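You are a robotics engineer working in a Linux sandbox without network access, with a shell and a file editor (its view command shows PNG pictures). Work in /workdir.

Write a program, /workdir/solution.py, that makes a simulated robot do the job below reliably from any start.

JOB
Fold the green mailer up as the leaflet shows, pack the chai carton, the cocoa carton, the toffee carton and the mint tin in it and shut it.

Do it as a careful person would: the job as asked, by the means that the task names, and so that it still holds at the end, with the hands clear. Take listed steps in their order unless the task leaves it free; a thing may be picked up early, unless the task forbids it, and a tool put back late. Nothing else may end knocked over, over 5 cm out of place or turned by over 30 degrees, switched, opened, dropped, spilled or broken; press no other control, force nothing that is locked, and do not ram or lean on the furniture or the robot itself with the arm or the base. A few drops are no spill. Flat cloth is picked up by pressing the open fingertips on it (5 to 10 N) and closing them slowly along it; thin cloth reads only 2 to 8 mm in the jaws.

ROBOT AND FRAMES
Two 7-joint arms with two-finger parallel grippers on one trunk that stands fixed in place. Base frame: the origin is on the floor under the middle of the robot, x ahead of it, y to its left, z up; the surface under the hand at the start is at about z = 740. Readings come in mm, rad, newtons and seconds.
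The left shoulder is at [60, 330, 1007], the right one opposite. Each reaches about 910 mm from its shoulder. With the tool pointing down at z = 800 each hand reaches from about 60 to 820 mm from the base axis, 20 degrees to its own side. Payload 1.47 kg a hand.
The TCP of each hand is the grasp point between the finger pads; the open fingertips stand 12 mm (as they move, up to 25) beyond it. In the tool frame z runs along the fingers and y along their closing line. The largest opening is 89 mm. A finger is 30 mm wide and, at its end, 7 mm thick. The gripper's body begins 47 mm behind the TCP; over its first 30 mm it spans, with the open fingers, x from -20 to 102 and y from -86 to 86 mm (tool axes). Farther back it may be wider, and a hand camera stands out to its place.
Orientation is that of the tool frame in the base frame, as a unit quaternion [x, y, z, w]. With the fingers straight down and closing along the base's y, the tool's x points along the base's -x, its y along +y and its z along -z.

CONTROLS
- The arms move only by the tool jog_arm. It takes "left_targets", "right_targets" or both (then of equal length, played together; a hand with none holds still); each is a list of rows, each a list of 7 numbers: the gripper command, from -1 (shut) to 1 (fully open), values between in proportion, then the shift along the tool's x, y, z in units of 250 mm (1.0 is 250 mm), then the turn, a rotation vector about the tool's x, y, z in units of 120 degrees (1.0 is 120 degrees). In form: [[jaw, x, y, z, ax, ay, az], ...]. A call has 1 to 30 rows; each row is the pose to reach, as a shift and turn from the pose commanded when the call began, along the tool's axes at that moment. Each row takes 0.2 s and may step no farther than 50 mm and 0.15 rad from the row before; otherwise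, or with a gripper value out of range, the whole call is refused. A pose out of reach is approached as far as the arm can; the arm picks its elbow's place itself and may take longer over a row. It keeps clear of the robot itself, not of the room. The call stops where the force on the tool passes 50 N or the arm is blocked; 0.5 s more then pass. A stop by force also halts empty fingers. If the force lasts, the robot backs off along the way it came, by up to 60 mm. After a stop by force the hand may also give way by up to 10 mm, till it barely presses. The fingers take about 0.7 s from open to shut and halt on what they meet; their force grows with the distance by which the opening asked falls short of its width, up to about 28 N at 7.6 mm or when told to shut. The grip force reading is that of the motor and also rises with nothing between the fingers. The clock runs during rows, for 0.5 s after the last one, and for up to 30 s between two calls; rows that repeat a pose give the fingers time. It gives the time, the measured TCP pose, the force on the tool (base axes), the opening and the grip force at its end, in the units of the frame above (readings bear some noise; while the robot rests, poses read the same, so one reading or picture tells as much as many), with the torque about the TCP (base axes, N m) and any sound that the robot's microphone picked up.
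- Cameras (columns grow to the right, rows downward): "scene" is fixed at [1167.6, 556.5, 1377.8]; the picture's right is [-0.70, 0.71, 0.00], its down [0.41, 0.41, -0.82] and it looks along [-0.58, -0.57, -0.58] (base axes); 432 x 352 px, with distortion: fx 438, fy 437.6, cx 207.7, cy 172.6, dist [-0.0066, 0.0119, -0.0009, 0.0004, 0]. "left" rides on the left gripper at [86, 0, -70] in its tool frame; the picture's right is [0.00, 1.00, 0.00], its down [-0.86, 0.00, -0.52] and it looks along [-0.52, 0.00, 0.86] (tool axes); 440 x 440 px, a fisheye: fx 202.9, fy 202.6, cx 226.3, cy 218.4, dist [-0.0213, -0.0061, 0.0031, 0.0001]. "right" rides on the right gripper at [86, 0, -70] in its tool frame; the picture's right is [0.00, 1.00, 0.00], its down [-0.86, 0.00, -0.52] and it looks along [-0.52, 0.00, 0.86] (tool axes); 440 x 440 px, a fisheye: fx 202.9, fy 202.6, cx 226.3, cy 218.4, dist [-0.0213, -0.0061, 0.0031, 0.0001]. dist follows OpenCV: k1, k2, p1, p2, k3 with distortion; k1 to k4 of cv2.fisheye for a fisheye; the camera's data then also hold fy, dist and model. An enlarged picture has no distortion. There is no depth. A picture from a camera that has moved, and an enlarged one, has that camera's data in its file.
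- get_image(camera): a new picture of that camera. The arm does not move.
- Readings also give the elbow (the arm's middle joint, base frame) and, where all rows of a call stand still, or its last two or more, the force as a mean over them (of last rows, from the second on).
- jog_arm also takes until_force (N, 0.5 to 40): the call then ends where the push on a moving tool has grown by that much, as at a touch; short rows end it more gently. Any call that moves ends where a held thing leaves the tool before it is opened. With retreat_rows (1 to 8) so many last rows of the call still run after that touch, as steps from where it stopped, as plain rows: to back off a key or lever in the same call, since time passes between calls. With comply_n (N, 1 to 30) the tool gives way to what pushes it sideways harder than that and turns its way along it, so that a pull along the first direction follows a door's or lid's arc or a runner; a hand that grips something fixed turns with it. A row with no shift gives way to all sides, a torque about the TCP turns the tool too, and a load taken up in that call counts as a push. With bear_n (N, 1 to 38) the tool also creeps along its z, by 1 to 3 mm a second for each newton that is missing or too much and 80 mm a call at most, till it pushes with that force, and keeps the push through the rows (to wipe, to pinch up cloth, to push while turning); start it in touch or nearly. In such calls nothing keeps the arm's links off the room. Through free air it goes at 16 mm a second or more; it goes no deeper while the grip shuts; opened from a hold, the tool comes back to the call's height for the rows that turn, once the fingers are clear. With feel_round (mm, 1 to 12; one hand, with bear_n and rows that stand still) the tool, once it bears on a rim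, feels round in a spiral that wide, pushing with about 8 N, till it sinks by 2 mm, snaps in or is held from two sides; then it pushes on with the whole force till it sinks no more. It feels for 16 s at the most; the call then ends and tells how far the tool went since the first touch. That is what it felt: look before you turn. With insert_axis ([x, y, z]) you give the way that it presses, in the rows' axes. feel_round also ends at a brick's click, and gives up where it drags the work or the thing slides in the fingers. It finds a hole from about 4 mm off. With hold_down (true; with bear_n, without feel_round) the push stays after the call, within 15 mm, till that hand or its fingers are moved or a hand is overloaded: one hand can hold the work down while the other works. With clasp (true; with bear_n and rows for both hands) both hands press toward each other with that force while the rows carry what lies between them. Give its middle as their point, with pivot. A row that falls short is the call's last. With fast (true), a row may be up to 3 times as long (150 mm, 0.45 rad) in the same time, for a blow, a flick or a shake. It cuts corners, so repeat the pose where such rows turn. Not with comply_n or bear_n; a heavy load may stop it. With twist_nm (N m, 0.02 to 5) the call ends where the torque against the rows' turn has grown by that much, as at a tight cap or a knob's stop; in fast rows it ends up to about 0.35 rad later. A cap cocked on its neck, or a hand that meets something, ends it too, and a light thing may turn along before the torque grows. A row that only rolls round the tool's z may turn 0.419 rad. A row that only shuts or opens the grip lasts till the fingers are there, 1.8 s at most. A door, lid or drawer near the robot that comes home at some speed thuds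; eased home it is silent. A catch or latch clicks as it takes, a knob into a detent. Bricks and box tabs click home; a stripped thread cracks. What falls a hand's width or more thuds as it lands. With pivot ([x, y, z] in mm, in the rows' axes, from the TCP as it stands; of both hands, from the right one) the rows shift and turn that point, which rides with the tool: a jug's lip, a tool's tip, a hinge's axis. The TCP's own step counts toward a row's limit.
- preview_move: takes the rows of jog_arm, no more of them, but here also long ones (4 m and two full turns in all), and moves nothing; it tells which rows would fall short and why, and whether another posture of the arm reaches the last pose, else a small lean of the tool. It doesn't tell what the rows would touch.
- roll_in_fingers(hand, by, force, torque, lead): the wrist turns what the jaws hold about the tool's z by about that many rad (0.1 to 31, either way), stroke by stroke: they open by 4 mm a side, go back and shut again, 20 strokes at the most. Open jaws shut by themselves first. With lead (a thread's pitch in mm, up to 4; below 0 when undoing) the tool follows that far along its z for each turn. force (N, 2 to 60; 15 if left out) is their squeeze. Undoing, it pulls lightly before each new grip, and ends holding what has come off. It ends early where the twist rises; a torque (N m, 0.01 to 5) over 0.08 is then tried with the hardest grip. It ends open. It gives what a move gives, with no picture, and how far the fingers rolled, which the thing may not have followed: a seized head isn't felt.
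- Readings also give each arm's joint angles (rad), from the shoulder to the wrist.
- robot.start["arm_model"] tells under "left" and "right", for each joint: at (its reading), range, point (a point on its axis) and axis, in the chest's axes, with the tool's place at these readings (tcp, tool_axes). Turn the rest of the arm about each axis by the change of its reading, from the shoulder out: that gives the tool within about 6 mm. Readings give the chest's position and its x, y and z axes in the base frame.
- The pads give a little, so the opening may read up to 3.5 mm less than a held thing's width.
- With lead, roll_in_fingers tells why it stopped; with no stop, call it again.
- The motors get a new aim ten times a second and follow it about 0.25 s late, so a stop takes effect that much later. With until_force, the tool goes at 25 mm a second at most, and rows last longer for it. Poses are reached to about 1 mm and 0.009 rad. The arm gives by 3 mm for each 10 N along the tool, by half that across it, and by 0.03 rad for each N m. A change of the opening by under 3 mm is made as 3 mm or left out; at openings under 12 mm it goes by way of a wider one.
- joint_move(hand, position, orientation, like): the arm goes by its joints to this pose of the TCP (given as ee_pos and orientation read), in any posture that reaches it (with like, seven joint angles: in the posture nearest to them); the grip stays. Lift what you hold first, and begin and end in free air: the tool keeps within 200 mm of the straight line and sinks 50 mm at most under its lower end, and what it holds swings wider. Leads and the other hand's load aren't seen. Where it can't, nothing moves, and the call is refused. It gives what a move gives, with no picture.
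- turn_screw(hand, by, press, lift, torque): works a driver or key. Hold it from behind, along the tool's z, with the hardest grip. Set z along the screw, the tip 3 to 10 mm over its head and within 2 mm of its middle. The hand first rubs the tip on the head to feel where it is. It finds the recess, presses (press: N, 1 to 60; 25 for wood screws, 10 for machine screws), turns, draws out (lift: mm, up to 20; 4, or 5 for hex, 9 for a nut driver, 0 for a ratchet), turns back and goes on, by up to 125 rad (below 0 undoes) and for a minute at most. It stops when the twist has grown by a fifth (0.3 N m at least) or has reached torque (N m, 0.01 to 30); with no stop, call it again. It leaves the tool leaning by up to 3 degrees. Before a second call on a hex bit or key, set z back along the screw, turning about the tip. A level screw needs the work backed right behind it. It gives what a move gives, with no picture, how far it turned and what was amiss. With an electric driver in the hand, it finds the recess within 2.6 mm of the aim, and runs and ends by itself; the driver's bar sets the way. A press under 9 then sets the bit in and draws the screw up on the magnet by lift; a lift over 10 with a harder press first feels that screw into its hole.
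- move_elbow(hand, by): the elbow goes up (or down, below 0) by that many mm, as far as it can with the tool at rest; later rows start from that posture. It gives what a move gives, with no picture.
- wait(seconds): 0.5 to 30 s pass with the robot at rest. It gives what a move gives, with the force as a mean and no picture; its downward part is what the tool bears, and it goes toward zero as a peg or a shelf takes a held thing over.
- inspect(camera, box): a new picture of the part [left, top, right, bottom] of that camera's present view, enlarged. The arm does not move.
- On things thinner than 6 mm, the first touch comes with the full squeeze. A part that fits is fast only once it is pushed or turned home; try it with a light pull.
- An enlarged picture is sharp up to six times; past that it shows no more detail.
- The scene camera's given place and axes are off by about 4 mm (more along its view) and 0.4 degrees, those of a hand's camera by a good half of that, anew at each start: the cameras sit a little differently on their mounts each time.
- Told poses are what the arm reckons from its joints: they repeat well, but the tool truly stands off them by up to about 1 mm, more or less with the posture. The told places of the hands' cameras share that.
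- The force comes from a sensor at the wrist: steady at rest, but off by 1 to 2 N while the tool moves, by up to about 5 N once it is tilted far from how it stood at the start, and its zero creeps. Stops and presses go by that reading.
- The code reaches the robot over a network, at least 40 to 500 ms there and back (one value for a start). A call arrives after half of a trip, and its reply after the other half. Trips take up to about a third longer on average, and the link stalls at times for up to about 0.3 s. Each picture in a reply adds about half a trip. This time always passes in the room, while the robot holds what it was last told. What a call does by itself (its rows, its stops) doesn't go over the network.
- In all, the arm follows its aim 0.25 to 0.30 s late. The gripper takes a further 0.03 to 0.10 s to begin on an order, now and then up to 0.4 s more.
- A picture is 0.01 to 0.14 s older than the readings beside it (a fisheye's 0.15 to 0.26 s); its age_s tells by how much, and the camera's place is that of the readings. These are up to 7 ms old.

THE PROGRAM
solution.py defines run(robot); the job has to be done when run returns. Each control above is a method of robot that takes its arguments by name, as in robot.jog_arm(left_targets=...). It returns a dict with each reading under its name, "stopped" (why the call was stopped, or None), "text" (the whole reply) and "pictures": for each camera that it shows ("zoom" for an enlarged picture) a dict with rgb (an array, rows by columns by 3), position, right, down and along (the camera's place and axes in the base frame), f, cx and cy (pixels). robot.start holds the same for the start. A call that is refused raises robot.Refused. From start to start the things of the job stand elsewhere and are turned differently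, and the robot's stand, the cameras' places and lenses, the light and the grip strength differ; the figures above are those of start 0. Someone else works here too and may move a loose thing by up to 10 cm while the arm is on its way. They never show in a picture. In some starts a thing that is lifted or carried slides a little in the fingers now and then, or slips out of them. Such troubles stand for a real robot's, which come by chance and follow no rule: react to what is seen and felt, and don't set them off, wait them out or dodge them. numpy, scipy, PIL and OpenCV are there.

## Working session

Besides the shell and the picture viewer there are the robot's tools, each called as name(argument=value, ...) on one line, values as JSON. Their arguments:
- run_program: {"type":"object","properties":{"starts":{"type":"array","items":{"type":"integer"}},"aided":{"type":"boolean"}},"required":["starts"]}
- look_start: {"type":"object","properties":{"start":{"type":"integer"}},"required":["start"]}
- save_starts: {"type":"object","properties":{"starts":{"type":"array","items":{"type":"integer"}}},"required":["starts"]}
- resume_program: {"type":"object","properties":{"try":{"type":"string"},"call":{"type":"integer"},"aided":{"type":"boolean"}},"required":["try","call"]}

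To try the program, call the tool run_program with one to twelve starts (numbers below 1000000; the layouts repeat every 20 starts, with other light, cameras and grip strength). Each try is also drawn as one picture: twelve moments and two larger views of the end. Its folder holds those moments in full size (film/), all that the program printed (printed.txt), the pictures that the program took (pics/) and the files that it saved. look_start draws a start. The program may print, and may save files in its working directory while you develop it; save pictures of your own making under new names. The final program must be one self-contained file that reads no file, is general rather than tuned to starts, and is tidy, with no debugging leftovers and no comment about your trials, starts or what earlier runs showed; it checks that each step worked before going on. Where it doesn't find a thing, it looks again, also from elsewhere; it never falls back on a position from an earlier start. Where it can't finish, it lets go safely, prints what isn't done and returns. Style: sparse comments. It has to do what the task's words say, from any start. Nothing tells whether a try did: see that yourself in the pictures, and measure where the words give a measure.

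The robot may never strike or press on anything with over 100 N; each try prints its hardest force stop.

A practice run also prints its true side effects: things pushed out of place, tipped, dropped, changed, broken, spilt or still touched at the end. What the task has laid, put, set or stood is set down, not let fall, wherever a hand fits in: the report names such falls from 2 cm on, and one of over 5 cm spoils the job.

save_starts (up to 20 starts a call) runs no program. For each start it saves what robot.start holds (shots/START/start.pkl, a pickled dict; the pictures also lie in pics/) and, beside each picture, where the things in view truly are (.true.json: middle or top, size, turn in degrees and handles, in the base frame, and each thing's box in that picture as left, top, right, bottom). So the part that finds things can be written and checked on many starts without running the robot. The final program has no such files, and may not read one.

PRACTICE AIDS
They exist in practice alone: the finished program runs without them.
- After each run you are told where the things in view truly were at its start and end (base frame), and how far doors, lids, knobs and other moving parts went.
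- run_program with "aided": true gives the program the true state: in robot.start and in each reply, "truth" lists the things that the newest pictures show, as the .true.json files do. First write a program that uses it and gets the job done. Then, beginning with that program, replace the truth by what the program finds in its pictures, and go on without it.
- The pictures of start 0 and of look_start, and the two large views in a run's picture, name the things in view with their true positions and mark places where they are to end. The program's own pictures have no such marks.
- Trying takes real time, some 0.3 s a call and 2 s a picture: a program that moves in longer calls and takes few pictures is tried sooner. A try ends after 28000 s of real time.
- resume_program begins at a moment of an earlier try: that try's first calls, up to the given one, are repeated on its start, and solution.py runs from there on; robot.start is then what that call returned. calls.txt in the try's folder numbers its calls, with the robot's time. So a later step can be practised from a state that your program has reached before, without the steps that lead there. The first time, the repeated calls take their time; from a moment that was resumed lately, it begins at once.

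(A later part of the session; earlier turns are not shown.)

```bash
cd /workdir && cat src/a_core.py src/b_eyes.py
```

```text
"""Folds the green mailer, packs the four goods in it and shuts it."""
import re
from contextlib import suppress
from functools import cache, cached_property
from itertools import dropwhile, product

import cv2
import numpy as np
from scipy.ndimage import binary_opening, map_coordinates, uniform_filter
from scipy.optimize import least_squares
from scipy.spatial import cKDTree
from scipy.spatial.transform import Rotation as Rot, Slerp

TABLE = 740.0
HANDS = ('left', 'right')
X, Y, Z = np.eye(3)


class Failed(Exception):
    pass


class OutOfReach(Failed):
    pass


def vec(*v):
    return np.array(v, float)


def unit(v):
    return np.asarray(v, float) / np.linalg.norm(v)


def turn(axis, degrees):
    return Rot.from_rotvec(unit(axis) * np.radians(degrees)).as_matrix()


def cs(degrees):
    return np.cos(np.radians(degrees)), np.sin(np.radians(degrees))


def wrap(degrees, period=360):
    return (degrees + period / 2) % period - period / 2


def span(a, b, step=8):
    """Values after a up to b."""
    return np.linspace(a, b, max(1, int(np.ceil(abs(b - a) / step))) + 1)[1:]


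def tool(wrist, camera):
    """Tool axes from the directions in which the wrist and the camera lie."""
    z = -unit(wrist)
    x = unit(camera - z * np.dot(camera, z))
    return np.column_stack([x, np.cross(z, x), z])


def blend(at, keys):
    """The orientation at a value between {value: orientation} keys."""
    knots = sorted(keys)
    return Slerp(knots, Rot.from_matrix([keys[k] for k in knots]))(np.clip(at, knots[0], knots[-1])).as_matrix()


def finger_length(opening):
    """How far the fingertips stand beyond the TCP."""
    return np.sqrt(55 ** 2 - (opening / 2 - 9.035) ** 2) - 29.95


class Frame:
    """A place on the table. For the mailer: the middle of its base, y toward the lid."""

    def __init__(self, x, y, yaw):
        self.origin, self.yaw, self.axes = vec(x, y, TABLE), yaw, turn(Z, yaw)

    def world(self, points):
        return self.origin + np.asarray(points, float) @ self.axes.T

    def local(self, points):
        return (np.asarray(points, float) - self.origin) @ self.axes

    def toward(self, other, part):
        part = np.clip(part, 0, 1)
        return Frame(*(self.origin + part * (other.origin - self.origin))[:2], self.yaw + part * wrap(other.yaw - self.yaw))

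    def gap(self, other):
        return np.hypot(np.linalg.norm(other.origin - self.origin), wrap(other.yaw - self.yaw))

    def tip(self, point, axes, opening=0):
        """The hand's pose that puts the middle of its fingertips at a point of this frame."""
        axes = self.axes @ axes
        return self.world(point) - axes[:, 2] * finger_length(opening), axes, opening


def split(now, paths, step=45, swing=.14):
    """Cut the hands' ways into rows."""
    out = {h: [] for h in paths}
    for i in range(max(map(len, paths.values()))):
        goal = {h: path[min(i, len(path) - 1)] for h, path in paths.items()}
        spin = {h: Rot.from_matrix(now[h][1].T @ goal[h][1]).as_rotvec() for h in paths}
        count = int(max(max(np.linalg.norm(goal[h][0] - now[h][0]) / step, np.linalg.norm(spin[h]) / swing,
                            abs(goal[h][2] - now[h][2]) / 20) for h in paths)) + 1
        for h in paths:
            (p0, r0, o0), (p1, _, o1) = now[h], goal[h]
            out[h] += [(p0 + u * (p1 - p0), r0 @ Rot.from_rotvec(u * spin[h]).as_matrix(), o0 + u * (o1 - o0))
                       for u in np.arange(1, count + 1) / count]
        now = goal
    return out


class Chain:
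    """An arm's links. Like the robot, it follows its hand by the least motion of the joints."""

    def __init__(self, model, chest):
        self.at, self.range = np.array(model['at']), np.transpose(model['range'])
        self.points = np.vstack([model['point'], model['tcp']]) + chest
        self.axes = np.vstack([model['axis'], model['tool_axes']])

    def place(self, joints):
        """Points on the joints' axes and the TCP; the joints' axes and the tool's."""
        points, axes = self.points.copy(), self.axes.copy()
        spins = Rot.from_rotvec(axes[:7] * (joints - self.at)[:, None]).as_matrix()
        for i in range(6, -1, -1):
            points[i + 1:] = points[i] + (points[i + 1:] - points[i]) @ spins[i].T
            axes[i + 1:] = axes[i + 1:] @ spins[i].T
        return points, axes

    def reach(self, joints, pose):
        for _ in range(10):
            points, axes = self.place(joints)
            miss = np.r_[(pose[0] - points[7]) / 300, np.cross(axes[7:], pose[1].T).sum(0) / 2]
            if np.abs(miss).max() < .003:
                return joints
            slopes = np.hstack([np.cross(axes[:7], points[7] - points[:7]) / 300, axes[:7]])
            joints = np.clip(joints + slopes @ np.linalg.solve(slopes.T @ slopes + 1e-3 * np.eye(6), miss), *self.range)
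        return None

    def balls(self, joints):
        """The middles of balls that cover the arm; elbow and wrist bulge outward."""
        points, axes = self.place(joints)
        _, shoulder, upper, elbow, wrist, *_, tcp = points
        root, forearm, outward = tcp - 247 * axes[9], axes[4] * np.sign(axes[4] @ (wrist - elbow)), np.sign(shoulder[1])
        at_elbow = outward * unit(np.cross(upper - shoulder, elbow - upper))
        at_wrist = outward * unit(np.cross(root - wrist, axes[9]))
        line = np.array([upper + (shoulder - upper) / 3, elbow - 20 * at_elbow, elbow + 85 * at_elbow,
                         wrist - 230 * forearm + 20 * at_elbow, wrist - 140 * forearm, wrist + 50 * at_wrist, wrist, root])
        return np.linspace(line[:-1], line[1:], 4).reshape(-1, 3)


class Arms:
    """Moves the hands through absolute poses (TCP, axes, opening)."""

    def __init__(self, robot):
        self.robot, self.last = robot, robot.start
        self.aim = {h: (*self.pose(h), self.opening(h) if self.opening(h) > 4 else 0) for h in HANDS}
        self.chains = {h: Chain(robot.start['arm_model'][h], robot.start['chest position']) for h in HANDS}
        self.heard = ''

    def pose(self, hand):
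        return vec(*self.last[hand + '_ee_pos']), Rot.from_quat(self.last[hand + '_orientation']).as_matrix()

    def opening(self, hand):
        return self.last[hand + '_opening']

    def force(self, hand):
        return vec(*self.last[hand + '_ft_force'])

    def torque(self, hand):
        return vec(*self.last[hand + '_moment'])

    def note(self, reply):
        self.last = reply
        self.heard += reply['text']

    def wait(self, seconds):
        self.note(self.robot.wait(seconds=seconds))

    def rows(self, hand, poses):
        p0, r0, _ = self.aim[hand]
        return [[float(v) for v in (np.clip(o / 44.5 - 1, -1, 1), *(p - p0) @ r0 / 250,
                                    *Rot.from_matrix(r0.T @ r).as_rotvec() / np.radians(120))] for p, r, o in poses]

    def go(self, paths, step=45, swing=0.14, settle=0, **touch):
        poses = {h: p + p[-1:] * settle for h, p in split(self.aim, paths, step, swing).items()}
        while any(poses.values()):
            part = {h: p[:30] for h, p in poses.items()}
            self.note(self.robot.jog_arm(**{h + '_targets': self.rows(h, p) for h, p in part.items()}, **touch))
            stop = self.last['stopped'] or ''
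            row = re.search(r'row (\d+)', stop)
            done = int(row.group(1)) if row else 30
            self.aim.update({h: p[:done][-1] for h, p in part.items()})
            short = [h for h in part if h + ' hand out of reach' in self.last['text']]
            for h in HANDS if stop else short:
                self.aim[h] = (*self.pose(h), self.aim[h][2])
            if stop and touch:
                return
            if stop and 'left the tool' not in stop:
                raise Failed(stop)
            if short:
                raise OutOfReach('a pose was out of reach')
            poses = {h: p[done - bool(stop):] for h, p in poses.items()}
            if stop:
                poses = split(self.aim, poses, step, swing)

    def joints(self, hand):
        return vec(*self.last[hand + '_joint angles'])

    def repose(self, hand, pose, like):
        """Go by the joints to a pose in free air, in a posture like the given one."""
        self.note(self.robot.joint_move(hand=hand, position=pose[0].tolist(), like=list(like),
                                        orientation=Rot.from_matrix(pose[1]).as_quat().tolist()))
        self.aim[hand] = (*pose[:2], self.aim[hand][2])

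    def shifted(self, hand, by, opening=None):
        p, r, o = self.aim[hand]
        return p + by, r, o if opening is None else opening

    def ease(self, hand, opening):
        """Stop pushing, then move the fingers."""
        self.go({hand: [(*self.pose(hand), self.aim[hand][2]), (*self.pose(hand), opening)]}, settle=2)

    def press(self, hand, newtons, zero=None):
        """From just over a surface, go down till the hand bears on it with this force."""
        zero = self.force(hand)[2] if zero is None else zero
        for _ in range(7):
            missing = newtons - (self.force(hand)[2] - zero)
            if missing < 0.25 * newtons:
                return
            self.go({hand: [self.shifted(hand, -Z * np.clip(missing / 3.6, 1, 5))]}, step=2.5)
        raise Failed('nothing was felt under the fingers')


def rectangle(x0, x1, y0, y1):
    return [(x0, y0), (x1, y0), (x1, y1), (x0, y1)]


def mirrored(half):
    return half + [(-x, y) for x, y in half[::-1]]


def cut_blank():
    """The mailer's panels as {(name, side): (parent, point on the crease, its axis, outline)}, lying flat."""
    base, front, back, lid = ('base', 0), ('front', 0), ('back', 0), ('lid', 0)
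    ear = [(85, 108), (107.8, 106.7), (132.8, 92.3), (132.8, 59.3), (128.5, 55), (85, 55)]
    wing = [(77, 112.5), (86, 113.6), (97, 119.3), (116, 138.3), (126.2, 154.3), (126.2, 186), (77, 203.6)]
    panels = {base: (None, 0 * X, X, rectangle(-88.2, 88.2, -51.6, 51.6)),
              front: (base, -51.6 * Y, -X, mirrored([(86, -51.6), (86, -110), (11, -110), (5, -100)])),
              back: (base, 51.6 * Y, X, rectangle(-86, 86, 51.6, 109.6)),
              lid: (back, 109.6 * Y, X, rectangle(-77, 77, 109.6, 209.2)),
              ('tuck', 0): (lid, 209.2 * Y, X, mirrored([(72.7, 209.2), (72.7, 240), (68, 254), (60, 259.5), (50, 261.7)]))}
    for side in (1, -1):
        for name, parent, crease, outline in (
                ('front ear', front, 85, [(x, -y) for x, y in ear]), ('back ear', back, 85, ear), ('wing', lid, 77, wing),
                ('outer', base, 88.2, rectangle(88.2, 146.4, -53, 53)),
                ('top', ('outer', side), 146.4, rectangle(146.4, 153.1, -49, 49)),
                ('inner', ('top', side), 153.1, [(153.1, -48.7), (210, -46), (210, 46), (153.1, 48.7)])):
            panels[name, side] = parent, side * crease * X, -side * Y, [(side * x, y) for x, y in outline]
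    return panels


PANELS = cut_blank()
SIDE_WALL = ('outer', 'top', 'inner')
LAST_WALL = 'inner', 1
BALANCE = vec(0, 48, 0)
SIZES = {'mint tin': (54, 36, 18), 'toffee carton': (55, 36, 20), 'chai carton': (58, 40, 22), 'cocoa carton': (60, 40, 20)}
HUES = {'mint tin': (200, 222), 'toffee carton': (240, 275), 'chai carton': (12, 34), 'cocoa carton': (0, 32)}
GREEN = (135, 175)


def mailer_faces(angles):
    """The mailer with these creases bent, as faces: (corners, half of the thickness, whether it stands true)."""
    placed, faces = {None: (np.eye(3), 0 * X)}, []
    for name, (parent, crease, axis, outline) in PANELS.items():
        (axes, origin), bend = placed[parent], turn(axis, angles.get(name, 0))
        axes, origin = placed[name] = axes @ bend, origin + axes @ (crease - bend @ crease)
        true = name[0] in SIDE_WALL or name[0] in ('front', 'back') and LAST_WALL in angles
        faces.append((np.array(outline) @ axes[:, :2].T + origin + 1.5 * Z, 1.5 * axes[:, 2], true))
    return faces


def block_faces(size):
    foot = np.column_stack([np.array(rectangle(-.5, .5, -.5, .5)) * size[:2], np.zeros(4)])
    top = foot + size[2] * Z
    return [(face, 0 * Z, True) for face in (top, *(np.array([foot[i - 1], foot[i], top[i], top[i - 1]]) for i in range(4)))]


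def grid(*axes):
    return np.stack(np.meshgrid(*axes, indexing='ij'), -1).astype(float)


def ramp(values, low, high):
    return np.clip((values - low) / (high - low), 0, 1).astype(np.float32)


def sample(image, pixels):
    return map_coordinates(image, [pixels[..., 1], pixels[..., 0]], order=1, cval=np.nan)


class View:
    """A picture, balanced so that the table is grey. mount is what is known of its camera's error: a shift and a small turn."""

    def __init__(self, camera, data, mount, grey=None):
        self.camera, self.data, self.mount = camera, data, mount
        self.place = vec(*data['position'])
        self.axes = np.array([data['right'], data['down'], data['along']], float)
        self.rgb = cv2.GaussianBlur(np.asarray(data['rgb'], np.float32), (0, 0), .6)
        self.grey = self.table_colour() if grey is None else grey
        self.rgb *= np.float32(160 / self.grey)
        self.hue, self.saturation, self.value = cv2.split(cv2.cvtColor(self.rgb, cv2.COLOR_RGB2HSV))
        self.green = self.tinted(GREEN)

    def project(self, points):
        ray = (points - self.place) @ self.axes.T - self.mount[:3]
        x, y, z = np.moveaxis(ray @ Rot.from_rotvec(self.mount[3:]).as_matrix(), -1, 0)
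        k = self.data.get('dist', [0] * 5)
        if self.data.get('model') == 'fisheye':
            r = np.hypot(x, y) + 1e-9
            angle = np.arctan2(r, z)
            scale = angle * np.polyval([*k[::-1], 1], np.minimum(angle, 1.4) ** 2) / r
            x, y = x * scale, y * scale
        else:
            x, y = x / z, y / z
            r2 = x * x + y * y
            scale = np.polyval([k[4], k[1], k[0], 1], r2) + 2 * k[2] * y + 2 * k[3] * x
            x, y = x * scale + k[3] * r2, y * scale + k[2] * r2
        return np.stack([self.data['cx'] + self.data['f'] * x, self.data['cy'] + self.data.get('fy', self.data['f']) * y], -1)

    def tinted(self, hues):
        off = np.abs(wrap(self.hue - np.mean(hues))) - np.ptp(hues) / 2
        return ramp(off, 6, 0) * ramp(self.saturation, .08, .25) * ramp(self.value * self.saturation, 5, 12)

    def coloured(self, name):
        bright = ramp(self.value * self.saturation, 42, 65)
        return self.tinted(HUES[name]) * self.foreign * {'chai carton': bright, 'cocoa carton': 1 - bright}.get(name, 1)

    def scale(self, points):
        return self.data['f'] / np.linalg.norm(points - self.place, axis=-1)

    def at(self, image, points):
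        return sample(image, self.project(points))

    def colours(self, points):
        pixels = self.project(points)
        return np.stack([sample(self.rgb[..., i], pixels) for i in range(3)], -1)

    def table_colour(self):
        seen = self.colours(grid(np.arange(400, 950, 10), np.arange(-280, 130, 10), [TABLE]).reshape(-1, 3))
        seen = seen[seen[:, 1] > 30]
        return np.median(seen[seen[:, 0] >= np.percentile(seen[:, 0], 60)], 0)

    @cached_property
    def foreign(self):
        """How unlike the table's each pixel's colour is, whatever its shade."""
        tint = np.linalg.norm(np.diff(np.log(self.rgb + 12), axis=-1), axis=-1)
        return np.maximum(ramp(tint, .04, .2), ramp(self.value, 72, 48))

    def rims(self, faces, frame):
        eye = frame.local(self.place)
        return [corners + half * np.sign(half @ (eye - corners[0])) for corners, half, _ in faces]

    def silhouette(self, faces, frame, scale=1):
        mask = np.zeros(np.multiply(self.hue.shape, scale), np.uint8)
        for rim in self.rims(faces, frame):
            rim = np.linspace(rim, np.roll(rim, -1, 0), 8, endpoint=False, axis=1).reshape(-1, 3)
            cv2.fillPoly(mask, [np.int32(np.round(16 * scale * self.project(frame.world(rim))))], 1, shift=4)
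        return np.float32(mask)

    def outline(self, faces, frame, step):
        """Points on a thing's silhouette in its frame, the picture's step for 1 mm outward, and which are sure."""
        points, along, sure = [], [], []
        for rim, (*_, true) in zip(self.rims(faces, frame), faces):
            for a, b in zip(rim, np.roll(rim, -1, 0)):
                count = int(np.linalg.norm(b - a) / step) + 1
                points += [a + (i + .5) / count * (b - a) for i in range(count)]
                along += [unit(b - a)] * count
                sure += [true or max(a[2], b[2]) < 5] * count
        points, mask = np.array(points), self.silhouette(faces, frame, 2)
        pixels = self.project(frame.world(points))
        across = (self.project(frame.world(points + along)) - pixels)[:, ::-1] * [1, -1]
        across *= (self.scale(frame.world(points)) / np.linalg.norm(across, axis=1))[:, None]
        way = np.nan_to_num(sample(mask, 2 * (pixels - 6 * across)) - sample(mask, 2 * (pixels + 6 * across)))
        keep = (np.abs(way) > .9) & (sample(mask, 2 * (pixels + 3 * way[:, None] * across)) < .5)
        return points[keep], (way[:, None] * across)[keep], np.array(sure)[keep]


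def contrast(views, image, faces, frame, shifts=0 * X, gap=4):
    """How well a thing's silhouette shows in the views if it lies at this place, 1 at best."""
    total, count = 0, 1
    for view in views:
        points, out, _ = view.outline(faces, frame, 3 * gap)
        pixels = view.project(frame.world(points) + np.reshape(shifts, (-1, 1, 3)))
        total += np.nansum(sample(image(view), pixels - gap * out) - sample(image(view), pixels + gap * out), 1)
        count += len(points)
    return total / count


def search(views, image, faces, frames, reach, step):
    """The best place within reach of one of these."""
    steps = np.arange(-(reach // step), reach // step + 1) * step
    shifts = grid(steps, steps, [0]).reshape(-1, 3)
    scores = np.array([contrast(views, image, faces, frame, shifts, step) for frame in frames])
    i, k = np.unravel_index(scores.argmax(), scores.shape)
    return Frame(*(frames[i].origin + shifts[k])[:2], frames[i].yaw)


def edges_near(view, image, faces, frame, reach):
    """Sure points of a silhouette, their outward steps, and where the picture shows them."""
    points, out, sure = view.outline(faces, frame, 5)
    line = view.project(frame.world(points)) + np.linspace(-reach, reach, 41)[:, None, None] * out
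    pixel = out / np.linalg.norm(out, axis=1, keepdims=True)

    def drop(values, width):
        return np.nan_to_num(sample(values, line - width * pixel) - sample(values, line + width * pixel))

    strength = np.linalg.norm([drop(view.rgb[..., i], .7) for i in range(3)], axis=0) * (drop(image(view), 2.5) > .4)
    best = strength.argmax(0)
    found = sure & (best % 40 > 0)
    return points[found], out[found], line[best, np.arange(len(best))][found]


def refine(views, image, faces, frame, reaches=(8, 5, 3), calibrate=False):
    """Fit a thing's place, and the cameras' mounts if asked, to the edges near its silhouette."""
    mounts = {view.camera: view.mount for view in views if calibrate}
    slack = np.ravel([vec(3, 3, 5, .005, .005, .005) * (1 if camera == 'scene' else .5) for camera in mounts])

    def misfit(values):
        for mount, part in zip(mounts.values(), (values[4:] * slack).reshape(-1, 6)):
            mount[:] = part
        errors = [values[3:] * 2, (values[:3] - first) / 30]
        for view, (points, out, seen) in edges.items():
            size = np.linalg.norm(out, axis=1)
            off = np.sum((view.project(Frame(*values[:3]).world(points)) - seen) * out, 1) / size + values[3]
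            errors.append(np.arctan(off / np.hypot(.7, .5 * size) * 4 / reach) * reach / 4)
        return np.concatenate(errors)

    first = vec(*frame.origin[:2], frame.yaw)
    values = np.r_[first, 0, np.ravel(list(mounts.values())) / slack]
    for reach in reaches:
        edges = {view: edges_near(view, image, faces, frame, reach) for view in views}
        values = least_squares(misfit, values, max_nfev=25).x
        misfit(values)
        frame = Frame(*values[:3])
    return frame


def green(view):
    return view.green


def foreign(view):
    return view.foreign


def find_blank(views):
    spots = grid(np.arange(200, 900, 5), np.arange(-400, 500, 5), [TABLE + 3])[:, :, 0]
    seen = np.nan_to_num([view.at(view.green, spots) for view in views]).sum(0) > 1.3
    _, labels, stats, _ = cv2.connectedComponentsWithStats(cv2.dilate(np.uint8(seen), np.ones((5, 5), np.uint8)))
    if len(stats) < 2:
        return None
    middle = spots[labels == 1 + stats[1:, 4].argmax()].mean(0)
    faces, frames = mailer_faces({}), [Frame(*(middle - turn(Z, yaw) @ BALANCE)[:2], yaw) for yaw in range(0, 360, 6)]
    frame = refine(views, green, faces, search(views, green, faces, frames, 60, 12), (18, 12, 8, 4))
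    return frame if contrast(views, green, faces, frame, gap=8)[0] > .25 else None


def find_mailer(views, bends, expected):
    def fit(reach, turns, step):
        frames = [Frame(*expected.origin[:2], expected.yaw + by) for by in turns]
        frame = refine(views, green, faces, search(views, green, faces, frames, reach, step), (1.5 * step, 4, 3))
        return contrast(views, green, faces, frame)[0], frame

    faces = mailer_faces(bends)
    near, far = fit(16, (0, -3, 3, -7, 7), 4), fit(120, range(-42, 43, 6), 8)
    score, frame = far if far[0] > near[0] + .05 else near
    if score < .15:
        return None
    # The finished tray's cut edges are brown.
    return refine(views, foreign, faces, frame, (12, 8, 5)) if LAST_WALL in bends else frame


def find_bend(views, frame, bends, panel):
    """The angle of one crease that covers the most green and the least bare table."""
    def fit(angle):
        faces = mailer_faces({**bends, panel: angle})
        return sum(np.sum(view.silhouette(faces, frame) * (view.green + view.foreign - 1)) / view.scale(frame.origin) ** 2
                   for view in views) - abs(angle - bends.get(panel, 0))

    return max(range(-10, 131, 5), key=fit)


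def find_table_edge(views, beyond):
    """The y of the table's left edge: a step in colour that all the views put on one line."""
    ys = np.arange(beyond, beyond + 400)
    spots = grid(np.arange(400, 1150, 3), ys, [TABLE])[:, :, 0]
    score = 0
    for view in views:
        shade = uniform_filter(np.log(np.nan_to_num(view.colours(spots)) + 12), (15, 3, 1))
        bare = view.at(view.foreign, spots[:, :-4] - 4 * Y) < .5
        step = (bare * np.minimum(np.linalg.norm(shade[:, 4:] - shade[:, :-4], axis=-1), .2)).mean(0)
        score = score + np.sqrt(np.maximum(step[8:-8] - np.maximum(step[16:], step[:-16]), 0))
    return ys[10 + score.argmax()] if score.max() > .5 else None


def find_leaflet(views, edge, blank):
    """Points on the leaflet, which leans at the right: the plane on which the views agree about its green drawings."""
    def sheet(foot, lean):
        x, up = np.moveaxis(grid(np.arange(200, 950, 8), np.arange(0, 330, 8)), -1, 0)
        return np.stack([x, foot - up * cs(lean)[1], TABLE + up * cs(lean)[0]], -1)

    def agreement(points):
        seen = np.nan_to_num([view.at(drawings[view], points[:, 3:]) for view in views])
        return seen.sum(0) ** 2 - (seen ** 2).sum(0)

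    drawings = {view: view.green * (1 - cv2.dilate(view.silhouette(mailer_faces({}), blank), np.ones((15, 15)))) for view in views}
    points = max((sheet(foot, lean) for foot in np.arange(edge - 620, edge - 380, 6) for lean in range(20, 45, 5)),
                 key=lambda p: agreement(p).sum())
    drawn = np.sqrt(np.sum(agreement(points) > 3, 1))
    middle = np.convolve(drawn, np.hanning(60) ** .2, 'same').argmax()
    return points[max(0, middle - 28):middle + 29:2, ::2].reshape(-1, 3)


def find_good(views, name, size, near=None):
    """A good's place on the table, anywhere or near a given one."""
    faces, images = block_faces(size), {view: view.coloured(name) for view in views}
    spots = grid(np.arange(300, 1020, 4), np.arange(-450, 400, 4), [TABLE + size[2] / 2])[:, :, 0]
    votes = uniform_filter(np.nan_to_num([view.at(images[view], spots) for view in views]).sum(0), 9)
    best, found = .08, None
    for _ in range(1 if near else 4):
        spot = near.origin if near else spots.reshape(-1, 3)[votes.argmax()]
        votes[np.linalg.norm(spots - spot, axis=-1) < 45] = 0
        frame = search(views, images.get, faces, [Frame(*spot[:2], yaw) for yaw in range(0, 180, 12)], 12, 4)
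        for first in filter(None, (frame, near)):
            frame = refine(views, foreign, faces, first, (6, 4, 3))
            frame.score = score = contrast(views, images.get, faces, frame)[0] * max(0, contrast(views, foreign, faces, frame)[0])
            if score > best:
                best, found = score, frame
    return found


def find_jars(views, known, right, left):
    """Points on the jars: upright columns behind which no view shows bare table or a known thing."""
    spots = grid(np.arange(760, 1020, 4), np.arange(right + 50, left - 50, 4), TABLE + vec(15, 35, 50, 62))
    seen = []
    for view in views:
        explained = cv2.dilate(sum(view.silhouette(*thing) for thing in known), np.ones((5, 5))) * (view.camera != 'scene')
        seen.append(uniform_filter(1 - (view.at(view.foreign * (explained == 0), spots) < .1).mean(-1), 9))
    score, spots, points = np.min(seen, 0), spots[:, :, 0] - 15 * Z, []
    while score.max() > .75:
        distance = np.linalg.norm(spots - spots.reshape(-1, 3)[score.argmax()], axis=-1)
        middle = spots[(distance < 25) & (score > score.max() - .1)].mean(0)
        points += [middle + turn(Z, a) @ vec(26, 0, z) for a in range(0, 360, 30) for z in range(10, 81, 14)]
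        score[distance < 55] = 0
    return np.reshape(points, (-1, 3))
```

```bash
cd /workdir && cat src/c_grips.py src/e_run.py; cat dev/dbg.py; cat lg.sh
```

```text
# The mailer is worked with its lid toward the robot: side +1 (its +x) is the left hand's.
HAND = {1: 'left', -1: 'right'}
UPRIGHT = tool(Z, -Y)
FRONT, BACK = -1, 1
PACKABLE = 14
SQUEEZE = 5.5
POSTURES = {'left': (-.1, .1, -.1, 1.8, .5, 1.2, -.4), 'right': (.35, .25, -.55, 1.4, .55, 1.5, -.3)}
# Ways of the shut fingertips, in and out: x, y, height, and the hand's outward and backward slope.
EAR_SWEEPS = {
    BACK: ([(205, 66, 70, 1.2, -.3), (126, 82, 17, 1.5, -.3), (127, 62, 17, 1.4, -.6), (126, 44, 17, 1.2, -.75),
            (116, 26, 17, 1, -.55), (100, 14, 17, .8, -.35), (85, 6, 17, .5, -.25), (70, 8, 17, .3, -.25),
            (60, 16, 17, .2, -.3), (53, 24, 17, .1, -.35)],
           [(60, 16, 17, .2, -.3), (70, 8, 17, .3, -.25), (85, 6, 17, .5, -.25), (104, 8, 24, .8, -.35), (175, -10, 80, 1, -.2)]),
    FRONT: ([(190, -85, 80, 1, 0), (120, -90, 7, 1, 0), (125, -62, 7, 1, 0), (122, -45, 7, 1, 0), (112, -29, 6, 1, -.1),
             (95, -19, 6, .8, -.15), (80, -19, 6, .5, -.15), (66, -19, 6, .3, -.12), (54, -22.5, 6, .2, -.1)],
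            [(66, -19, 6, .2, -.12), (80, -19, 6, .5, -.15), (98, -19, 8, .8, -.15), (175, -25, 80, 1, 0)])}


def on_wall(end, angle, opening=0, back=0, outward=0, lift=0, roll=0):
    """A pinch on the front wall from its free edge, or on the back wall from between ear and wing."""
    wall = turn(X, end * angle)
    x, along, camera = (73, turn(Z, 33) @ X, -Y) if end == BACK else (32, turn(Z, 20) @ -Y, -X)
    point = vec(0, 51.6 * end, 1.5 + lift) + wall @ (vec(x, (31 + outward) * end, 0) + back * along)
    return point, wall @ turn(along, roll) @ tool(along, camera), opening


def on_side(side, opening=0, lift=0):
    return vec(84.9 * side, -7, 22 + lift), tool(vec(0, -.12, 1), -Y), opening


def on_corner(side, opening=0, lift=0):
    """A grip on a finished side wall that leaves room for the lid's flaps."""
    return vec(84.9 * side, -22 - lift / 2, 38 + lift), tool(vec(0, -.55, 1), -Y), opening


def on_rim(aside=0, lift=0):
    """The right hand's fingertips on top of the side wall, outside the way of the lid's wing."""
    return vec(-97.5 - aside, -3, 58.7 + lift), tool(vec(-.27, 0, 1), -X), 50


def astride(side, x, z, lean, opening=55, pad=1):
    """Open fingers across a side flap, by the place of the inner (1) or outer (-1) pad's tip."""
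    c, s = cs(lean)
    half = pad * opening / 2
    return vec(side * (x + half * c), -7, z - half * s), tool(vec(side * s, -.12 * min(1, 2 * c), c), -Y), opening


def on_good(size, heading, lean, nearer=0):
    """A grip across a good, the camera toward heading and the wrist leaning away from it."""
    about, (c, s) = turn(Z, heading), cs(lean)
    height = 4 + 16 * s if lean > 10 else size[2] - 13
    opening = min(88, np.abs(about[:2, 1]) @ size[:2] + 22)
    return about @ vec(8 * s - nearer, 0, height), about @ tool(vec(-s, 0, c), X), opening


def backed(grip, by, lift=0):
    point, axes, opening = grip
    return point - by * axes[:, 2] + lift * Z, axes, opening


def surface(faces, frame, step=12):
    """Points spread over a thing's faces."""
    points = []
    for corners, *_ in faces:
        rim = np.vstack([np.linspace(a, b, int(np.linalg.norm(b - a) / step) + 1, endpoint=False)
                         for a, b in zip(corners, np.roll(corners, -1, 0))])
        points += [rim, (rim[::2] + corners.mean(0)) / 2]
    return frame.world(np.vstack(points))


def way_in(frame, grip):
    return [frame.tip(*backed(grip, by, lift)) for by, lift in ((70, 50), (50, 0), (35, 0), (0, 0))]


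def way_over(start, goal, grip):
    return [start.toward(goal, u).tip(*backed(grip, 0, 32)) for u in np.linspace(0, 1, 5)]


def way_out(frame, grip):
    return [frame.tip(*backed(grip, 30, 50)), frame.tip(*backed(grip, 20, 130))]


def in_mailer(size, x, y, lift, opening):
    point, axes, _ = on_good(size, -90, -8)
    return point + vec(x, y, lift), axes, opening


def cheapest(options, *extras):
    """The (cost, option) that is least once its extra costs are added."""
    best = 200, None
    for cost, option in sorted(options, key=lambda o: o[0]):
        for extra in extras:
            cost += extra(*option) if cost < best[0] else 0
        best = min(best, (cost, option), key=lambda o: o[0])
    return best


def crowding(room):
    return max(0, 18 - room) ** 2 / 12


class Planner:
    """Chooses hand, grip and way for a good among the points of what is near it. The hands start where they are."""

    def __init__(self, arms, size, points, box, spot):
        self.arms, self.size, self.tree = arms, size, cKDTree(points)
        self.stowing = [box.tip(*in_mailer(size, spot[0], y, lift, 45)) for y, lift in ((-90, 78), (0, 76), (0, spot[2]), (-40, 125))]

    def room(self, pose):
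        """How near the hand comes to anything."""
        tcp, axes, opening = pose
        half, tip = opening / 2, finger_length(opening)
        blocks = np.array([[(-16, 0, tip - 42), (16, half + 7, tip)], [(-9, 0, tip - 50), (9, half + 20, tip - 9)],
                           [(-9, 0, tip - 70), (9, half + 31, tip - 28)], [(-20, 0, -110), (20, half + 42, tip - 52)],
                           [(-25, 0, -150), (35, 51, -47)], [(-40, 0, -290), (40, 45, -85)], [(-55, 0, -120), (0, 17, -80)],
                           [(0, 0, -120), (108, 22, -58)]])
        local = (self.tree.data[self.tree.query_ball_point(tcp - 100 * axes[:, 2], 160)] - tcp) @ axes
        local[:, 1] = np.abs(local[:, 1])
        outside = np.maximum(blocks[:, :1] - local, local - blocks[:, 1:])
        return np.min(np.linalg.norm(np.maximum(outside, 0), axis=-1) + np.minimum(outside.max(-1), 0), initial=99)

    def rough(self, side, pose):
        """What speaks against a pose: a stretched arm and little room for the hand."""
        x, y, z = (self.arms.chains[HAND[side]].points[0] - pose[0]) @ pose[1]
        stretch = np.hypot(np.hypot(x, y) - 76, z + 247)
        return np.inf if stretch > 645 else max(0, stretch - 605) ** 2 / 60 + crowding(self.room(pose)) / 2

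    def trace(self, side, way, tight=()):
        """The same for the whole arm along a way; over the tight end of it the hand is meant to be close to things."""
        hand, worst = HAND[side], 0
        chain, joints = self.arms.chains[hand], self.arms.joints(hand)
        free = len(split(self.arms.aim, {hand: way})[hand])
        for i, pose in enumerate(split(self.arms.aim, {hand: [*way, *tight]})[hand]):
            joints = chain.reach(joints, pose)
            if joints is None or joints[3] < .6 or np.abs(joints).max() > 2.9:
                return np.inf
            arm = self.tree.query(chain.balls(joints))[0].min() - 60
            worst = max(worst, crowding(arm) + 15 * max(0, .2 - joints[5]) + (crowding(self.room(pose)) / 2 if i < free else 0))
        return worst

    def packing(self, frame):
        """The grip with which the good fits between the walls and the hand stays off the open lid."""
        def along(side, grip):
            return self.trace(side, [*way_in(frame, grip), frame.tip(*backed(grip, 0, 78)), self.stowing[0]], self.stowing[1:])

        return cheapest([(abs(wrap(frame.yaw + heading)) / 40 - side * frame.origin[1] / 100, (side, on_good(self.size, heading, -8)))
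                         for heading in (0, 180) if abs(wrap(frame.yaw + heading)) < 125 for side in HAND],
                        lambda side, grip: self.rough(side, frame.tip(*grip)), along)

    def grips(self, frame, twists, leans, shifts):
        options = []
        for square, twist, lean, nearer, side in product(range(0, 360, 90), twists, leans, shifts, HAND):
            if abs(wrap(frame.yaw + square)) < 100:
                grip = on_good(self.size, square + twist, lean, nearer)
                cost = lean / 8 + abs(twist) / 3 + nearer / 3 + square % 180 / 45 - side * frame.origin[1] / 100
                options.append((cost + self.rough(side, frame.tip(*grip)), (side, grip)))
        return sorted(options, key=lambda o: o[0])

    def fetching(self, start, goals):
        """Any grip, and the goal from where the good is best packed."""
        @cache
        def later(goal):
            cost = self.packing(goal)[0]
            if cost < PACKABLE - 3:
                return cost
            return 15 + self.grips(goal, [0], (15, 25), [0])[0][0] if goal.origin[0] < start.origin[0] - 40 else np.inf

        firsts = sorted([(cost + self.trace(side, way_in(start, grip)) / 2, side, grip) for cost, (side, grip)
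                         in self.grips(start, (0, -12, 12), (0, 15, 25, 35, 45, 55, 65), (0, 10))[:25] if cost < 200], key=lambda o: o[0])
        goals = [goal for goal in goals if self.tree.query(goal.origin + 10 * Z)[0] > 48]
        return cheapest([(cost + goal.gap(start) / 15, (side, grip, goal)) for cost, side, grip in firsts[:4] for goal in goals],
                        lambda side, grip, goal: self.rough(side, goal.tip(*grip)), lambda side, grip, goal: later(goal),
                        lambda side, grip, goal: self.trace(side, [*way_in(start, grip), *way_over(start, goal, grip),
                                                                   goal.tip(*grip), *way_out(goal, grip)]))


STEPS = (('finding the blank', Job.survey), ('raising the front wall', Job.fold_front), ('raising the back wall', Job.fold_back),
         ('locking the right wall', Job.fold_right), ('locking the left wall', Job.fold_left), ('packing the goods', Job.pack),
         ("folding the lid's flaps", Job.fold_flaps), ('shutting the lid', Job.shut))


def run(robot):
    job = Job(robot)
    for i, (_, step) in enumerate(STEPS):
        try:
            step(job)
        except (Failed, robot.Refused) as why:
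            print(f"Not done: {', '.join(name for name, _ in STEPS[i:])} ({why}).")
            with suppress(Failed, robot.Refused):
                job.let_go()
            return
    print('The mailer is folded, packed and shut.')


_LOG=open('log.txt','w') if not globals().get('LOCAL') else None
_print=print
def print(*a):
    if _LOG: _LOG.write(' '.join(map(str,a))+'\n'); _LOG.flush()
    elif not globals().get('QUIET'): _print(*a)
def _truth(L): return {t['name'].replace('green mailer ',''):t for t in L.get('truth',[])}
_OLD={}
def _state(T,B=None,delta=False):
    if delta:
        val=lambda t:vec(t['now']) if 'now' in t else vec(*t.get('centre',[0]),t.get('yaw',0),t.get('tilt',0))
        T={n:t for n,t in T.items() if np.abs(val(t)-_OLD.get(n,0)).max()>1.9}; _OLD.update({n:val(t) for n,t in T.items()})
    m=T.get('green mailer'); o=''
    if m: o+='M %s %.0f t%.0f '%(','.join('%.0f'%v for v in (B.local(m['centre']) if B else m['centre'])),m['yaw'],m['tilt'])
    if 'leaflet' in T: o+='leaf %.0f,%.0f '%tuple(T['leaflet']['centre'][:2])
    for n in SIZES:
        if n in T: o+='%s %s %.0f t%.0f '%(n[:4],','.join('%.0f'%v for v in B.local(T[n]['centre'])),T[n]['yaw'],T[n]['tilt'])
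    return o+' '.join('%s=%.0f'%(''.join(w[0] for w in n.split()) if ' ' in n else n,t['now']) for n,t in sorted(T.items()) if 'now' in t and (delta or abs(t['now'])>1.5))
def _note(s,reply):
    prev=s.last; s.last=L=reply; s.heard+=reply['text']; B=JOB.box or Frame(0,0,0); o='#%d t%.0f'%(_N[0],L['time'])
    for h in HANDS:
        p,R=s.pose(h); f=lambda v:','.join('%.0f'%x for x in v); moved=np.linalg.norm(p-prev[h+'_ee_pos'])>.6 or abs(prev[h+'_opening']-s.opening(h))>1
        F=s.force(h)@B.axes
        if moved or np.abs(s.force(h)-prev[h+'_ft_force']).max()>2: o+=' |%s'%h[0].upper()+(' %s o%.0f'%(f(B.local(p+R[:,2]*finger_length(s.opening(h)))),s.opening(h)) if moved else '')+(' F'+f(F) if np.abs(F).max()>.5 else '')+(' T'+f(100*s.torque(h)@B.axes) if np.abs(s.torque(h)).max()>.15 else '')
    if globals().get('JOINTS'): o+=' q'+' '.join(','.join('%.1f'%v for v in L[h+'_joint angles']) for h in HANDS if np.linalg.norm(s.pose(h)[0]-prev[h+'_ee_pos'])>20)
    ex=[l for l in L['text'].split('\n') if l and not l.startswith(('left_','right_','time','chest','stopped')) and 'joints allow' not in l and 'so far' not in l]
    print(o,'|',_state(_truth(L),B,1),L['stopped'] or '',ex or '')
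Arms.note=_note
import pickle,time as _time
_N=[0]; _T={}; _S={}
class _Proxy:
    def __init__(s,r): s.r=r; s.start=r.start; s.Refused=r.Refused
    def __getattr__(s,n):
        def f(**k):
            _N[0]+=1; r=getattr(s.r,n)(**k); _T.update(_truth(r)); return r
        return f
_ji=Job.__init__
def _init(s,robot):
    global JOB; JOB=s; s.box=None; _ji(s,_Proxy(robot))
    if globals().get('STATE'):
        d=pickle.loads(STATE); s.mounts=d['mounts']; s.box=Frame(*d['box']); s.goods={n:Frame(*f) for n,f in d['goods'].items()}; s.arms.aim=d['aim']; _N[0]=d['n']
        for k in ('edge','leaflet','jars','bends','packed'): setattr(s,k,d[k])
Job.__init__=_init
def _dump(s,name):
    if not s.box: return
    fr=lambda f:(*f.origin[:2],f.yaw)
    _S[_N[0]]=name,pickle.dumps(dict(n=_N[0],mounts=s.mounts,box=fr(s.box),goods={n:fr(f) for n,f in s.goods.items()},aim=s.arms.aim,**{k:getattr(s,k) for k in ('edge','leaflet','jars','bends','packed')}))
    pickle.dump(_S,open('states.pkl','wb'))
def _err(f,n,p=360):
    if not f: return 'NONE'
    t=_T.get(n); return '%.0f,%.0f,%.0f s%.2f'%(*f.origin[:2],f.yaw,getattr(f,'score',0))+(' err %.1f,%.1f,%.1f'%(*(f.origin-t['centre'])[:2],wrap(f.yaw-t['yaw'],p)) if t else '')
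_fm,_fg,_fb=find_mailer,find_good,find_bend
def find_mailer(v,faces,e):
    t=_time.process_time(); f=_fm(v,faces,e)
    if f: f.score=contrast(v,green,mailer_faces(faces),f)[0]
    print('  SEE #%d box'%_N[0],_err(f,'green mailer'),'gap %.1f'%f.gap(e) if f else '','%.1fs'%(_time.process_time()-t)); return f
def find_good(v,name,*a,**k):
    f=_fg(v,name,*a,**k); print('  SEE #%d'%_N[0],name,_err(f,name,180)); return f
def find_bend(v,fr,b,p):
    a=_fb(v,fr,b,p); print('  BEND',p,a); return a
def zoom(j,P=(0,0,50),size=330):
    r=j.arms.robot
    if not hasattr(j,'_sc'): j._sc=r.start['pictures'].get('scene') or r.get_image(camera='scene')['pictures']['scene']
    c=j._sc; d=j.box.world(P)-c['position']; z=d@c['along']; u,v=c['cx']+c['f']*(d@c['right'])/z,c['cy']+c['f']*(d@c['down'])/z; w=min(170,c['f']*size/2/z)
    u=np.clip(u,w,432-w);v=np.clip(v,w,352-w); r=r.inspect(camera='scene',box=[int(u-w),int(v-w),int(u+w),int(v+w)])
def _wrap(step):
    def f(j):
        _dump(j,step.__name__); print('STEP',step.__name__,'#%d t%.0f'%(_N[0],j.arms.last['time']))
        try: step(j)
        except Failed as e: print('FAILED',e); raise
        except Exception:
            import traceback; print('FAILED',traceback.format_exc()); raise
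        finally:
            if j.box: zoom(j); print('END',_err(j.box,'green mailer'),'E%.0f'%(j.edge or 0),_state(_T,j.box))
    return f
_names=[s.__name__ for _,s in STEPS]
STEPS=[(n,_wrap(s)) for n,s in STEPS]
def only(a,b='shut'):
    global STEPS; STEPS=STEPS[_names.index(a):_names.index(b)+1]
#!/bin/bash
# lg.sh run pattern before after
grep -B${3:-5} -A${4:-0} -E "$2" runs/$1/log.txt | sed -E 's/ q[-0-9., ]*\|/ |/; s/ t[0-9]+ \|/ |/; s/ t0//g' | grep -vE '^#[0-9]+ \| *$' | cut -c1-${5:-150}
```

```bash
cd /workdir && sed -n 1,270p src/d_job.py
```

```text
class Job:
    def __init__(self, robot):
        self.robot, self.arms = robot, Arms(robot)
        self.mounts = {camera: np.zeros(6) for camera in ('scene', *HANDS)}
        self.box = self.edge = self.leaflet = self.jars = None
        self.views, self.bends, self.goods, self.packed = [], {}, {}, []

    def move(self, side, *tips, **how):
        self.arms.go({HAND[side]: [self.box.tip(*t) for t in tips]}, **how)

    def rise(self, side, by=90):
        self.arms.go({HAND[side]: [self.arms.shifted(HAND[side], by * Z)]})

    def park(self, *sides):
        """Hands go out of the way and look toward the mailer, with elbow and wrist in their usual posture."""
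        places = {1: vec(580, self.edge + 130, 1020), -1: vec(620, min(-330, self.edge - 500), 1110)}
        poses = {HAND[s]: [(places[s], tool(vec(-.15, .45 * s, 1), X), 89)] for s in sides}
        for hand in poses:
            if self.arms.joints(hand)[5] < .2 or abs(self.arms.joints(hand)[4]) > 2:
                x, y, z = self.arms.pose(hand)[0]
                self.arms.repose(hand, (vec(min(x, 660), y, max(z, TABLE + 230)), tool(vec(-.2, 0, 1), X)), POSTURES[hand])
        with suppress(OutOfReach):
            self.arms.go(poses)
        for hand, (pose,) in poses.items():
            if np.abs(self.arms.joints(hand) - POSTURES[hand]).max() > (.25 if hand == 'right' else .5):
                self.arms.repose(hand, pose, POSTURES[hand])

    def look(self):
        self.arms.wait(.5)
        greys = {view.camera: view.grey for view in self.views}
        self.views = [View(camera, self.robot.get_image(camera=camera)['pictures'][camera], mount, greys.get(camera))
                      for camera, mount in self.mounts.items()]
        return self.views

    def find_box(self):
        """Tells how far the mailer lies from where it was thought to be."""
        for _ in range(3):
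            found = find_mailer(self.look(), self.bends, self.box)
            if found:
                self.box, expected = found, self.box
                return found.gap(expected)
            for side in HAND:
                if TABLE + 90 < self.arms.pose(HAND[side])[0][2] < TABLE + 400:
                    self.rise(side, 60)
        raise Failed('the mailer is not to be seen')

    def bend(self, *panel):
        return find_bend(self.views, self.box, self.bends, panel)

    def survey(self):
        """Find the blank, the table's edge and the leaflet, and learn from the blank how the cameras sit."""
        faces, first = mailer_faces({}), self.look()
        self.box = find_blank(first)
        for height in (190, 240, 290):
            x, y, _ = self.box.world(BALANCE) if self.box else np.mean([self.arms.pose(hand)[0] for hand in HANDS], 0)
            views = []
            for headings in ((120,), (60, 0)):
                with suppress(OutOfReach):
                    self.arms.go({HAND[s]: [(vec(x - 40, y + 130 * s, TABLE + height), turn(Z, -s * a) @ tool(Z, X), 89)
                                            for a in headings] for s in HAND})
                views += self.look()
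            self.box = find_blank(self.views)
            if self.box and Frame.gap(*[refine([scene], green, faces, self.box, (18, 8, 4)) for scene in views[::3]]) < 3:
                self.box = refine(views, green, faces, self.box, (10, 6, 4, 3), calibrate=True)
                self.edge = find_table_edge(first + views, self.box.world(BALANCE)[1])
                if self.edge:
                    self.leaflet = find_leaflet(first + views, self.edge, self.box)
                    return
        raise Failed("the blank or the table's edge is not to be seen")

    def slide(self, shift):
        """Drag the flat blank under the fingertips; it lags behind them."""
        shift = shift * min(1, 110 / np.linalg.norm(shift))
        start = Frame(*(self.box.world(BALANCE) - .2 * shift)[:2], 90)
        self.park(-1)
        self.arms.go({'left': [start.tip(h * Z, UPRIGHT, 89) for h in (60, 4)]})
        self.arms.press('left', 8)
        self.arms.go({'left': [self.arms.shifted('left', 1.35 * shift)]}, step=20)
        self.rise(1, 140)

    def spin(self, degrees):
        """Turn the flat blank under the fingertips of both hands; it follows them half of the way."""
        middle = Frame(*self.box.world(BALANCE)[:2], 90)

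        def spot(side, angle):
            return turn(Z, angle) @ vec(85 * side, 0, 0)

        self.arms.go({HAND[s]: [middle.tip(spot(s, -degrees) + h * Z, tool(vec(.25 * s, 0, 1), s * X)) for h in (90, 7)] for s in HAND})
        for hand in HANDS:
            self.arms.press(hand, 7)
        self.arms.go({HAND[s]: [self.arms.shifted(HAND[s], middle.axes @ (spot(s, a) - spot(s, -degrees)))
                                for a in span(-degrees, degrees)] for s in HAND})
        self.arms.go({HAND[s]: [self.arms.shifted(HAND[s], by) for by in (40 * Z, 140 * Z + 60 * s * Y)] for s in HAND})
        yaw = self.box.yaw + .8 * degrees
        self.box = Frame(*(middle.origin - turn(Z, yaw) @ BALANCE)[:2], yaw)

    def lay_out(self):
        """Bring the blank's front wall out over the table's left edge."""
        for _ in range(20):
            if max(abs(self.arms.joints(hand)[0]) for hand in HANDS) > 1.2:
                self.park(1, -1)
            off = wrap(168 - self.box.yaw)
            if abs(off) > 24:
                shift = vec(460, self.edge - 140, TABLE) - self.box.world(BALANCE)
                if np.linalg.norm(shift) > 45:
                    self.slide(shift)
                else:
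                    self.spin(np.clip(off - 12 * np.sign(off), -45, 45))
            else:
                overhang = self.box.world([(18, -88, 0), (46, -77, 0)])[:, 1].min() - self.edge
                shift = vec(490 - off - self.box.origin[0], 14 - overhang, 0)
                if abs(shift[0]) < 22 and abs(shift[1]) < 7:
                    return
                self.slide(shift)
            self.find_box()
        raise Failed('the blank does not follow the fingers')

    def reach_wall(self, end):
        """Pinch a flat wall where it overhangs the table, unless the blank has been moved."""
        roll, outward = (-12, -8) if end == BACK else (0, 0)
        self.move(1, on_wall(end, 0, 24, 66, outward, 60, roll), on_wall(end, 0, 24, 66, outward, 0, roll))
        if self.find_box() > 6:
            self.rise(1, 120)
            return False
        self.move(1, on_wall(end, 0, 24, 66, outward, 0, roll), on_wall(end, 0, 24, 10, roll=roll))
        self.move(1, on_wall(end, 0, 24, roll=roll), on_wall(end, 0, 10, roll=roll), on_wall(end, 0), step=10, settle=3)
        return True

    def raise_wall(self, end, middle):
        """Overfold the pinched wall; it is then held upright with the blank at middle."""
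        self.arms.go({'left': [self.box.toward(middle, (a - 50) / 70).tip(*on_wall(end, a, lift=2 * cs(1.4 * a)[1]))
                               for a in span(0, 128, 6)]})
        self.box = middle
        zero = self.moment(end)
        for angle in span(131, 137 if end == BACK else 149, 3):
            self.move(1, on_wall(end, angle, lift=(130 - angle) / 4))
            if abs(self.moment(end) - zero) > (.55 if end == BACK else .9):
                break
        self.arms.wait(8)
        self.move(1, *[on_wall(end, a, lift=.5) for a in span(angle, 90)])
        self.bends['back' if end == BACK else 'front', 0] = 90

    def moment(self, end):
        """The left hand's torque about a wall's crease."""
        arm = (self.arms.pose('left')[0] - self.box.world([0, 51.6 * end, 1.5])) / 1000
        return (self.arms.torque('left') + np.cross(arm, self.arms.force('left'))) @ self.box.axes[:, 0]

    def grip(self, side):
        """A hand's present pose in the mailer's frame."""
        tcp, axes, opening = self.arms.aim[HAND[side]]
        return self.box.local(tcp + axes[:, 2] * finger_length(opening)), self.box.axes.T @ axes, opening

    def carry(self, side, goal):
        grip = self.grip(side)
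        path = [self.box.toward(goal, u).tip(*backed(grip, 0, 1)) for u in span(0, 1, .1)]
        self.arms.go({HAND[side]: [*path, goal.tip(*grip)]})
        self.box = goal

    def fold_front(self):
        for _ in range(4):
            self.lay_out()
            self.park(1, -1)
            if self.reach_wall(FRONT):
                self.raise_wall(FRONT, self.box)
                return
        raise Failed('the blank does not stay in its place')

    def fold_back(self):
        goal = Frame(490, self.edge - 82, 60)
        for _ in range(4):
            self.carry(1, goal)
            self.move(1, on_wall(FRONT, 90, 30), on_wall(FRONT, 90, 30), on_wall(FRONT, 90, 30, 120))
            placed = self.find_box() < 9
            if self.bend('front', 0) < 65:
                raise Failed('the front wall does not stay up')
            if placed:
                self.move(1, (vec(165, 110, 150), tool(vec(1, .2, .8), -Y), 24))
                if self.reach_wall(BACK):
                    self.raise_wall(BACK, Frame(480, self.edge - 75, 90))
                    return
            self.move(1, on_wall(FRONT, 88, 30, 120), on_wall(FRONT, 88, 30), on_wall(FRONT, 88), on_wall(FRONT, 90), settle=3)
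        raise Failed('the blank does not stay in its place')

    def fold_ear(self, side, end):
        """Sweep an ear round by its foot, far enough for it to spring back to square."""
        def at(x, y, z, outward, backward):
            axes = tool(vec(side * outward, backward, 1), vec(side * backward, -1, -backward))
            return vec(side * x, y, z + np.abs(axes[2, :2]) @ [15, 6.8]), axes

        there, away = EAR_SWEEPS[end]
        self.move(side, *[at(*key) for key in there[:2]])
        self.move(side, *[at(*key) for key in there[2:]], step=10)
        self.arms.wait(3)
        self.move(side, *[at(*key) for key in away], step=25)

    def roll_side(self, side, tipping):
        """Raise a side flap from below and roll it over the ears.

        Where the table is under the flap, the other hand first tips the box by some degrees."""
        def tipped(by, point, axes, opening):
            edge, tilt = vec(-89 * side, 0, 0), turn(Y, -side * by)
            return self.box.tip(edge + tilt @ (point - edge), tilt @ axes, opening)

        worker, holder, grip = HAND[side], HAND[-side], self.grip(-side)
        self.arms.heard = ''
        self.move(side, astride(side, 250, 210, 50))
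        self.arms.go({holder: [tipped(by, *grip) for by in span(0, tipping)]}, swing=.1)
        self.arms.go({worker: [tipped(tipping, *astride(side, x, z, 90, opening))
                               for x, z, opening in ((250, 30, 10), (240, -95, 10), (172, -95, 10), (172, -50, 55))]})
        paths = {worker: [], holder: []}
        for angle in span(-27, 108, 6):
            c, s = cs(angle)
            lean = np.clip(115 - angle, 50, 90)
            by = max(0, tipping + lean - 90)
            paths[worker].append(tipped(by, *astride(side, 88.2 + 87 * c, 1.5 + 87 * s, lean)))
            paths[holder].append(tipped(by, *grip))
        self.arms.go(paths, step=15)
        over = [(42, 50, 55), (42, 30, 55), (40, 15, 50), (32, 5, 44), (22, 0, 37)]
        self.move(side, *[astride(side, 90.5, *key, -1) for key in over], step=5, swing=.1)
        self.move(side, *[astride(side, 90.5, z, 0, opening, -1) for z, opening in ((21, 30), (23, 14))], step=2)
        self.bends.update({(name, side): 90 for name in SIDE_WALL})

    def seat_tab(self, side):
        """Squeeze the rolled wall and stroke it downward till its tab clicks."""
        for opening in (8, 7, 8.5, 5):
            self.move(side, on_side(side, opening, 1), step=2, settle=2)
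            for lift in range(-3, -22, -3):
                self.move(side, on_side(side, opening, lift), step=2)
                if 'click' in self.arms.heard:
                    return
                if self.arms.force(HAND[side])[2] > 26:
                    break
            self.arms.ease(HAND[side], 14)
            self.move(side, on_side(side, 14, 1), step=3)
        raise Failed('the tab did not click into its slot')

    def fold_side(self, side, tipping):
        self.move(side, (vec(200 * side, 0, 170), tool(vec(side, -.2, 1), -Y), 60))
        self.find_box()
        ears = [(BACK, 'back ear'), (FRONT, 'front ear')]
        for _ in range(3):
            for end, ear in ears:
                self.fold_ear(side, end)
                self.bends[ear, side] = 90
            self.find_box()
            ears = list(dropwhile(lambda ear: self.bend(ear[1], side) > 55, ears))
            if not ears:
                self.roll_side(side, tipping)
                self.seat_tab(side)
                return
        raise Failed('the ears do not stay in')

    def regrip_back(self):
        """Pinch the upright back wall anew if it has slid in the fingers."""
        for _ in range(3):
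            self.find_box()
            point, axes, _ = self.grip(1)
            if np.linalg.norm(point - on_wall(BACK, 90)[0]) < 4 and abs(axes[0, 1]) < .035 and self.arms.opening('left') < 3.7:
                return
            self.arms.ease('left', 24)
            self.find_box()
            self.move(1, on_wall(BACK, 89, 24), on_wall(BACK, 89, 10), on_wall(BACK, 89), on_wall(BACK, 90, lift=.5), step=10, settle=3)

    def fold_right(self):
        self.regrip_back()
        self.fold_side(-1, 40)
        self.arms.ease('right', 0)
        self.move(1, on_wall(BACK, 88, 24), on_wall(BACK, 88, 24), on_wall(BACK, 88, 24, 100), on_wall(BACK, 88, 24, 130, lift=20))
```

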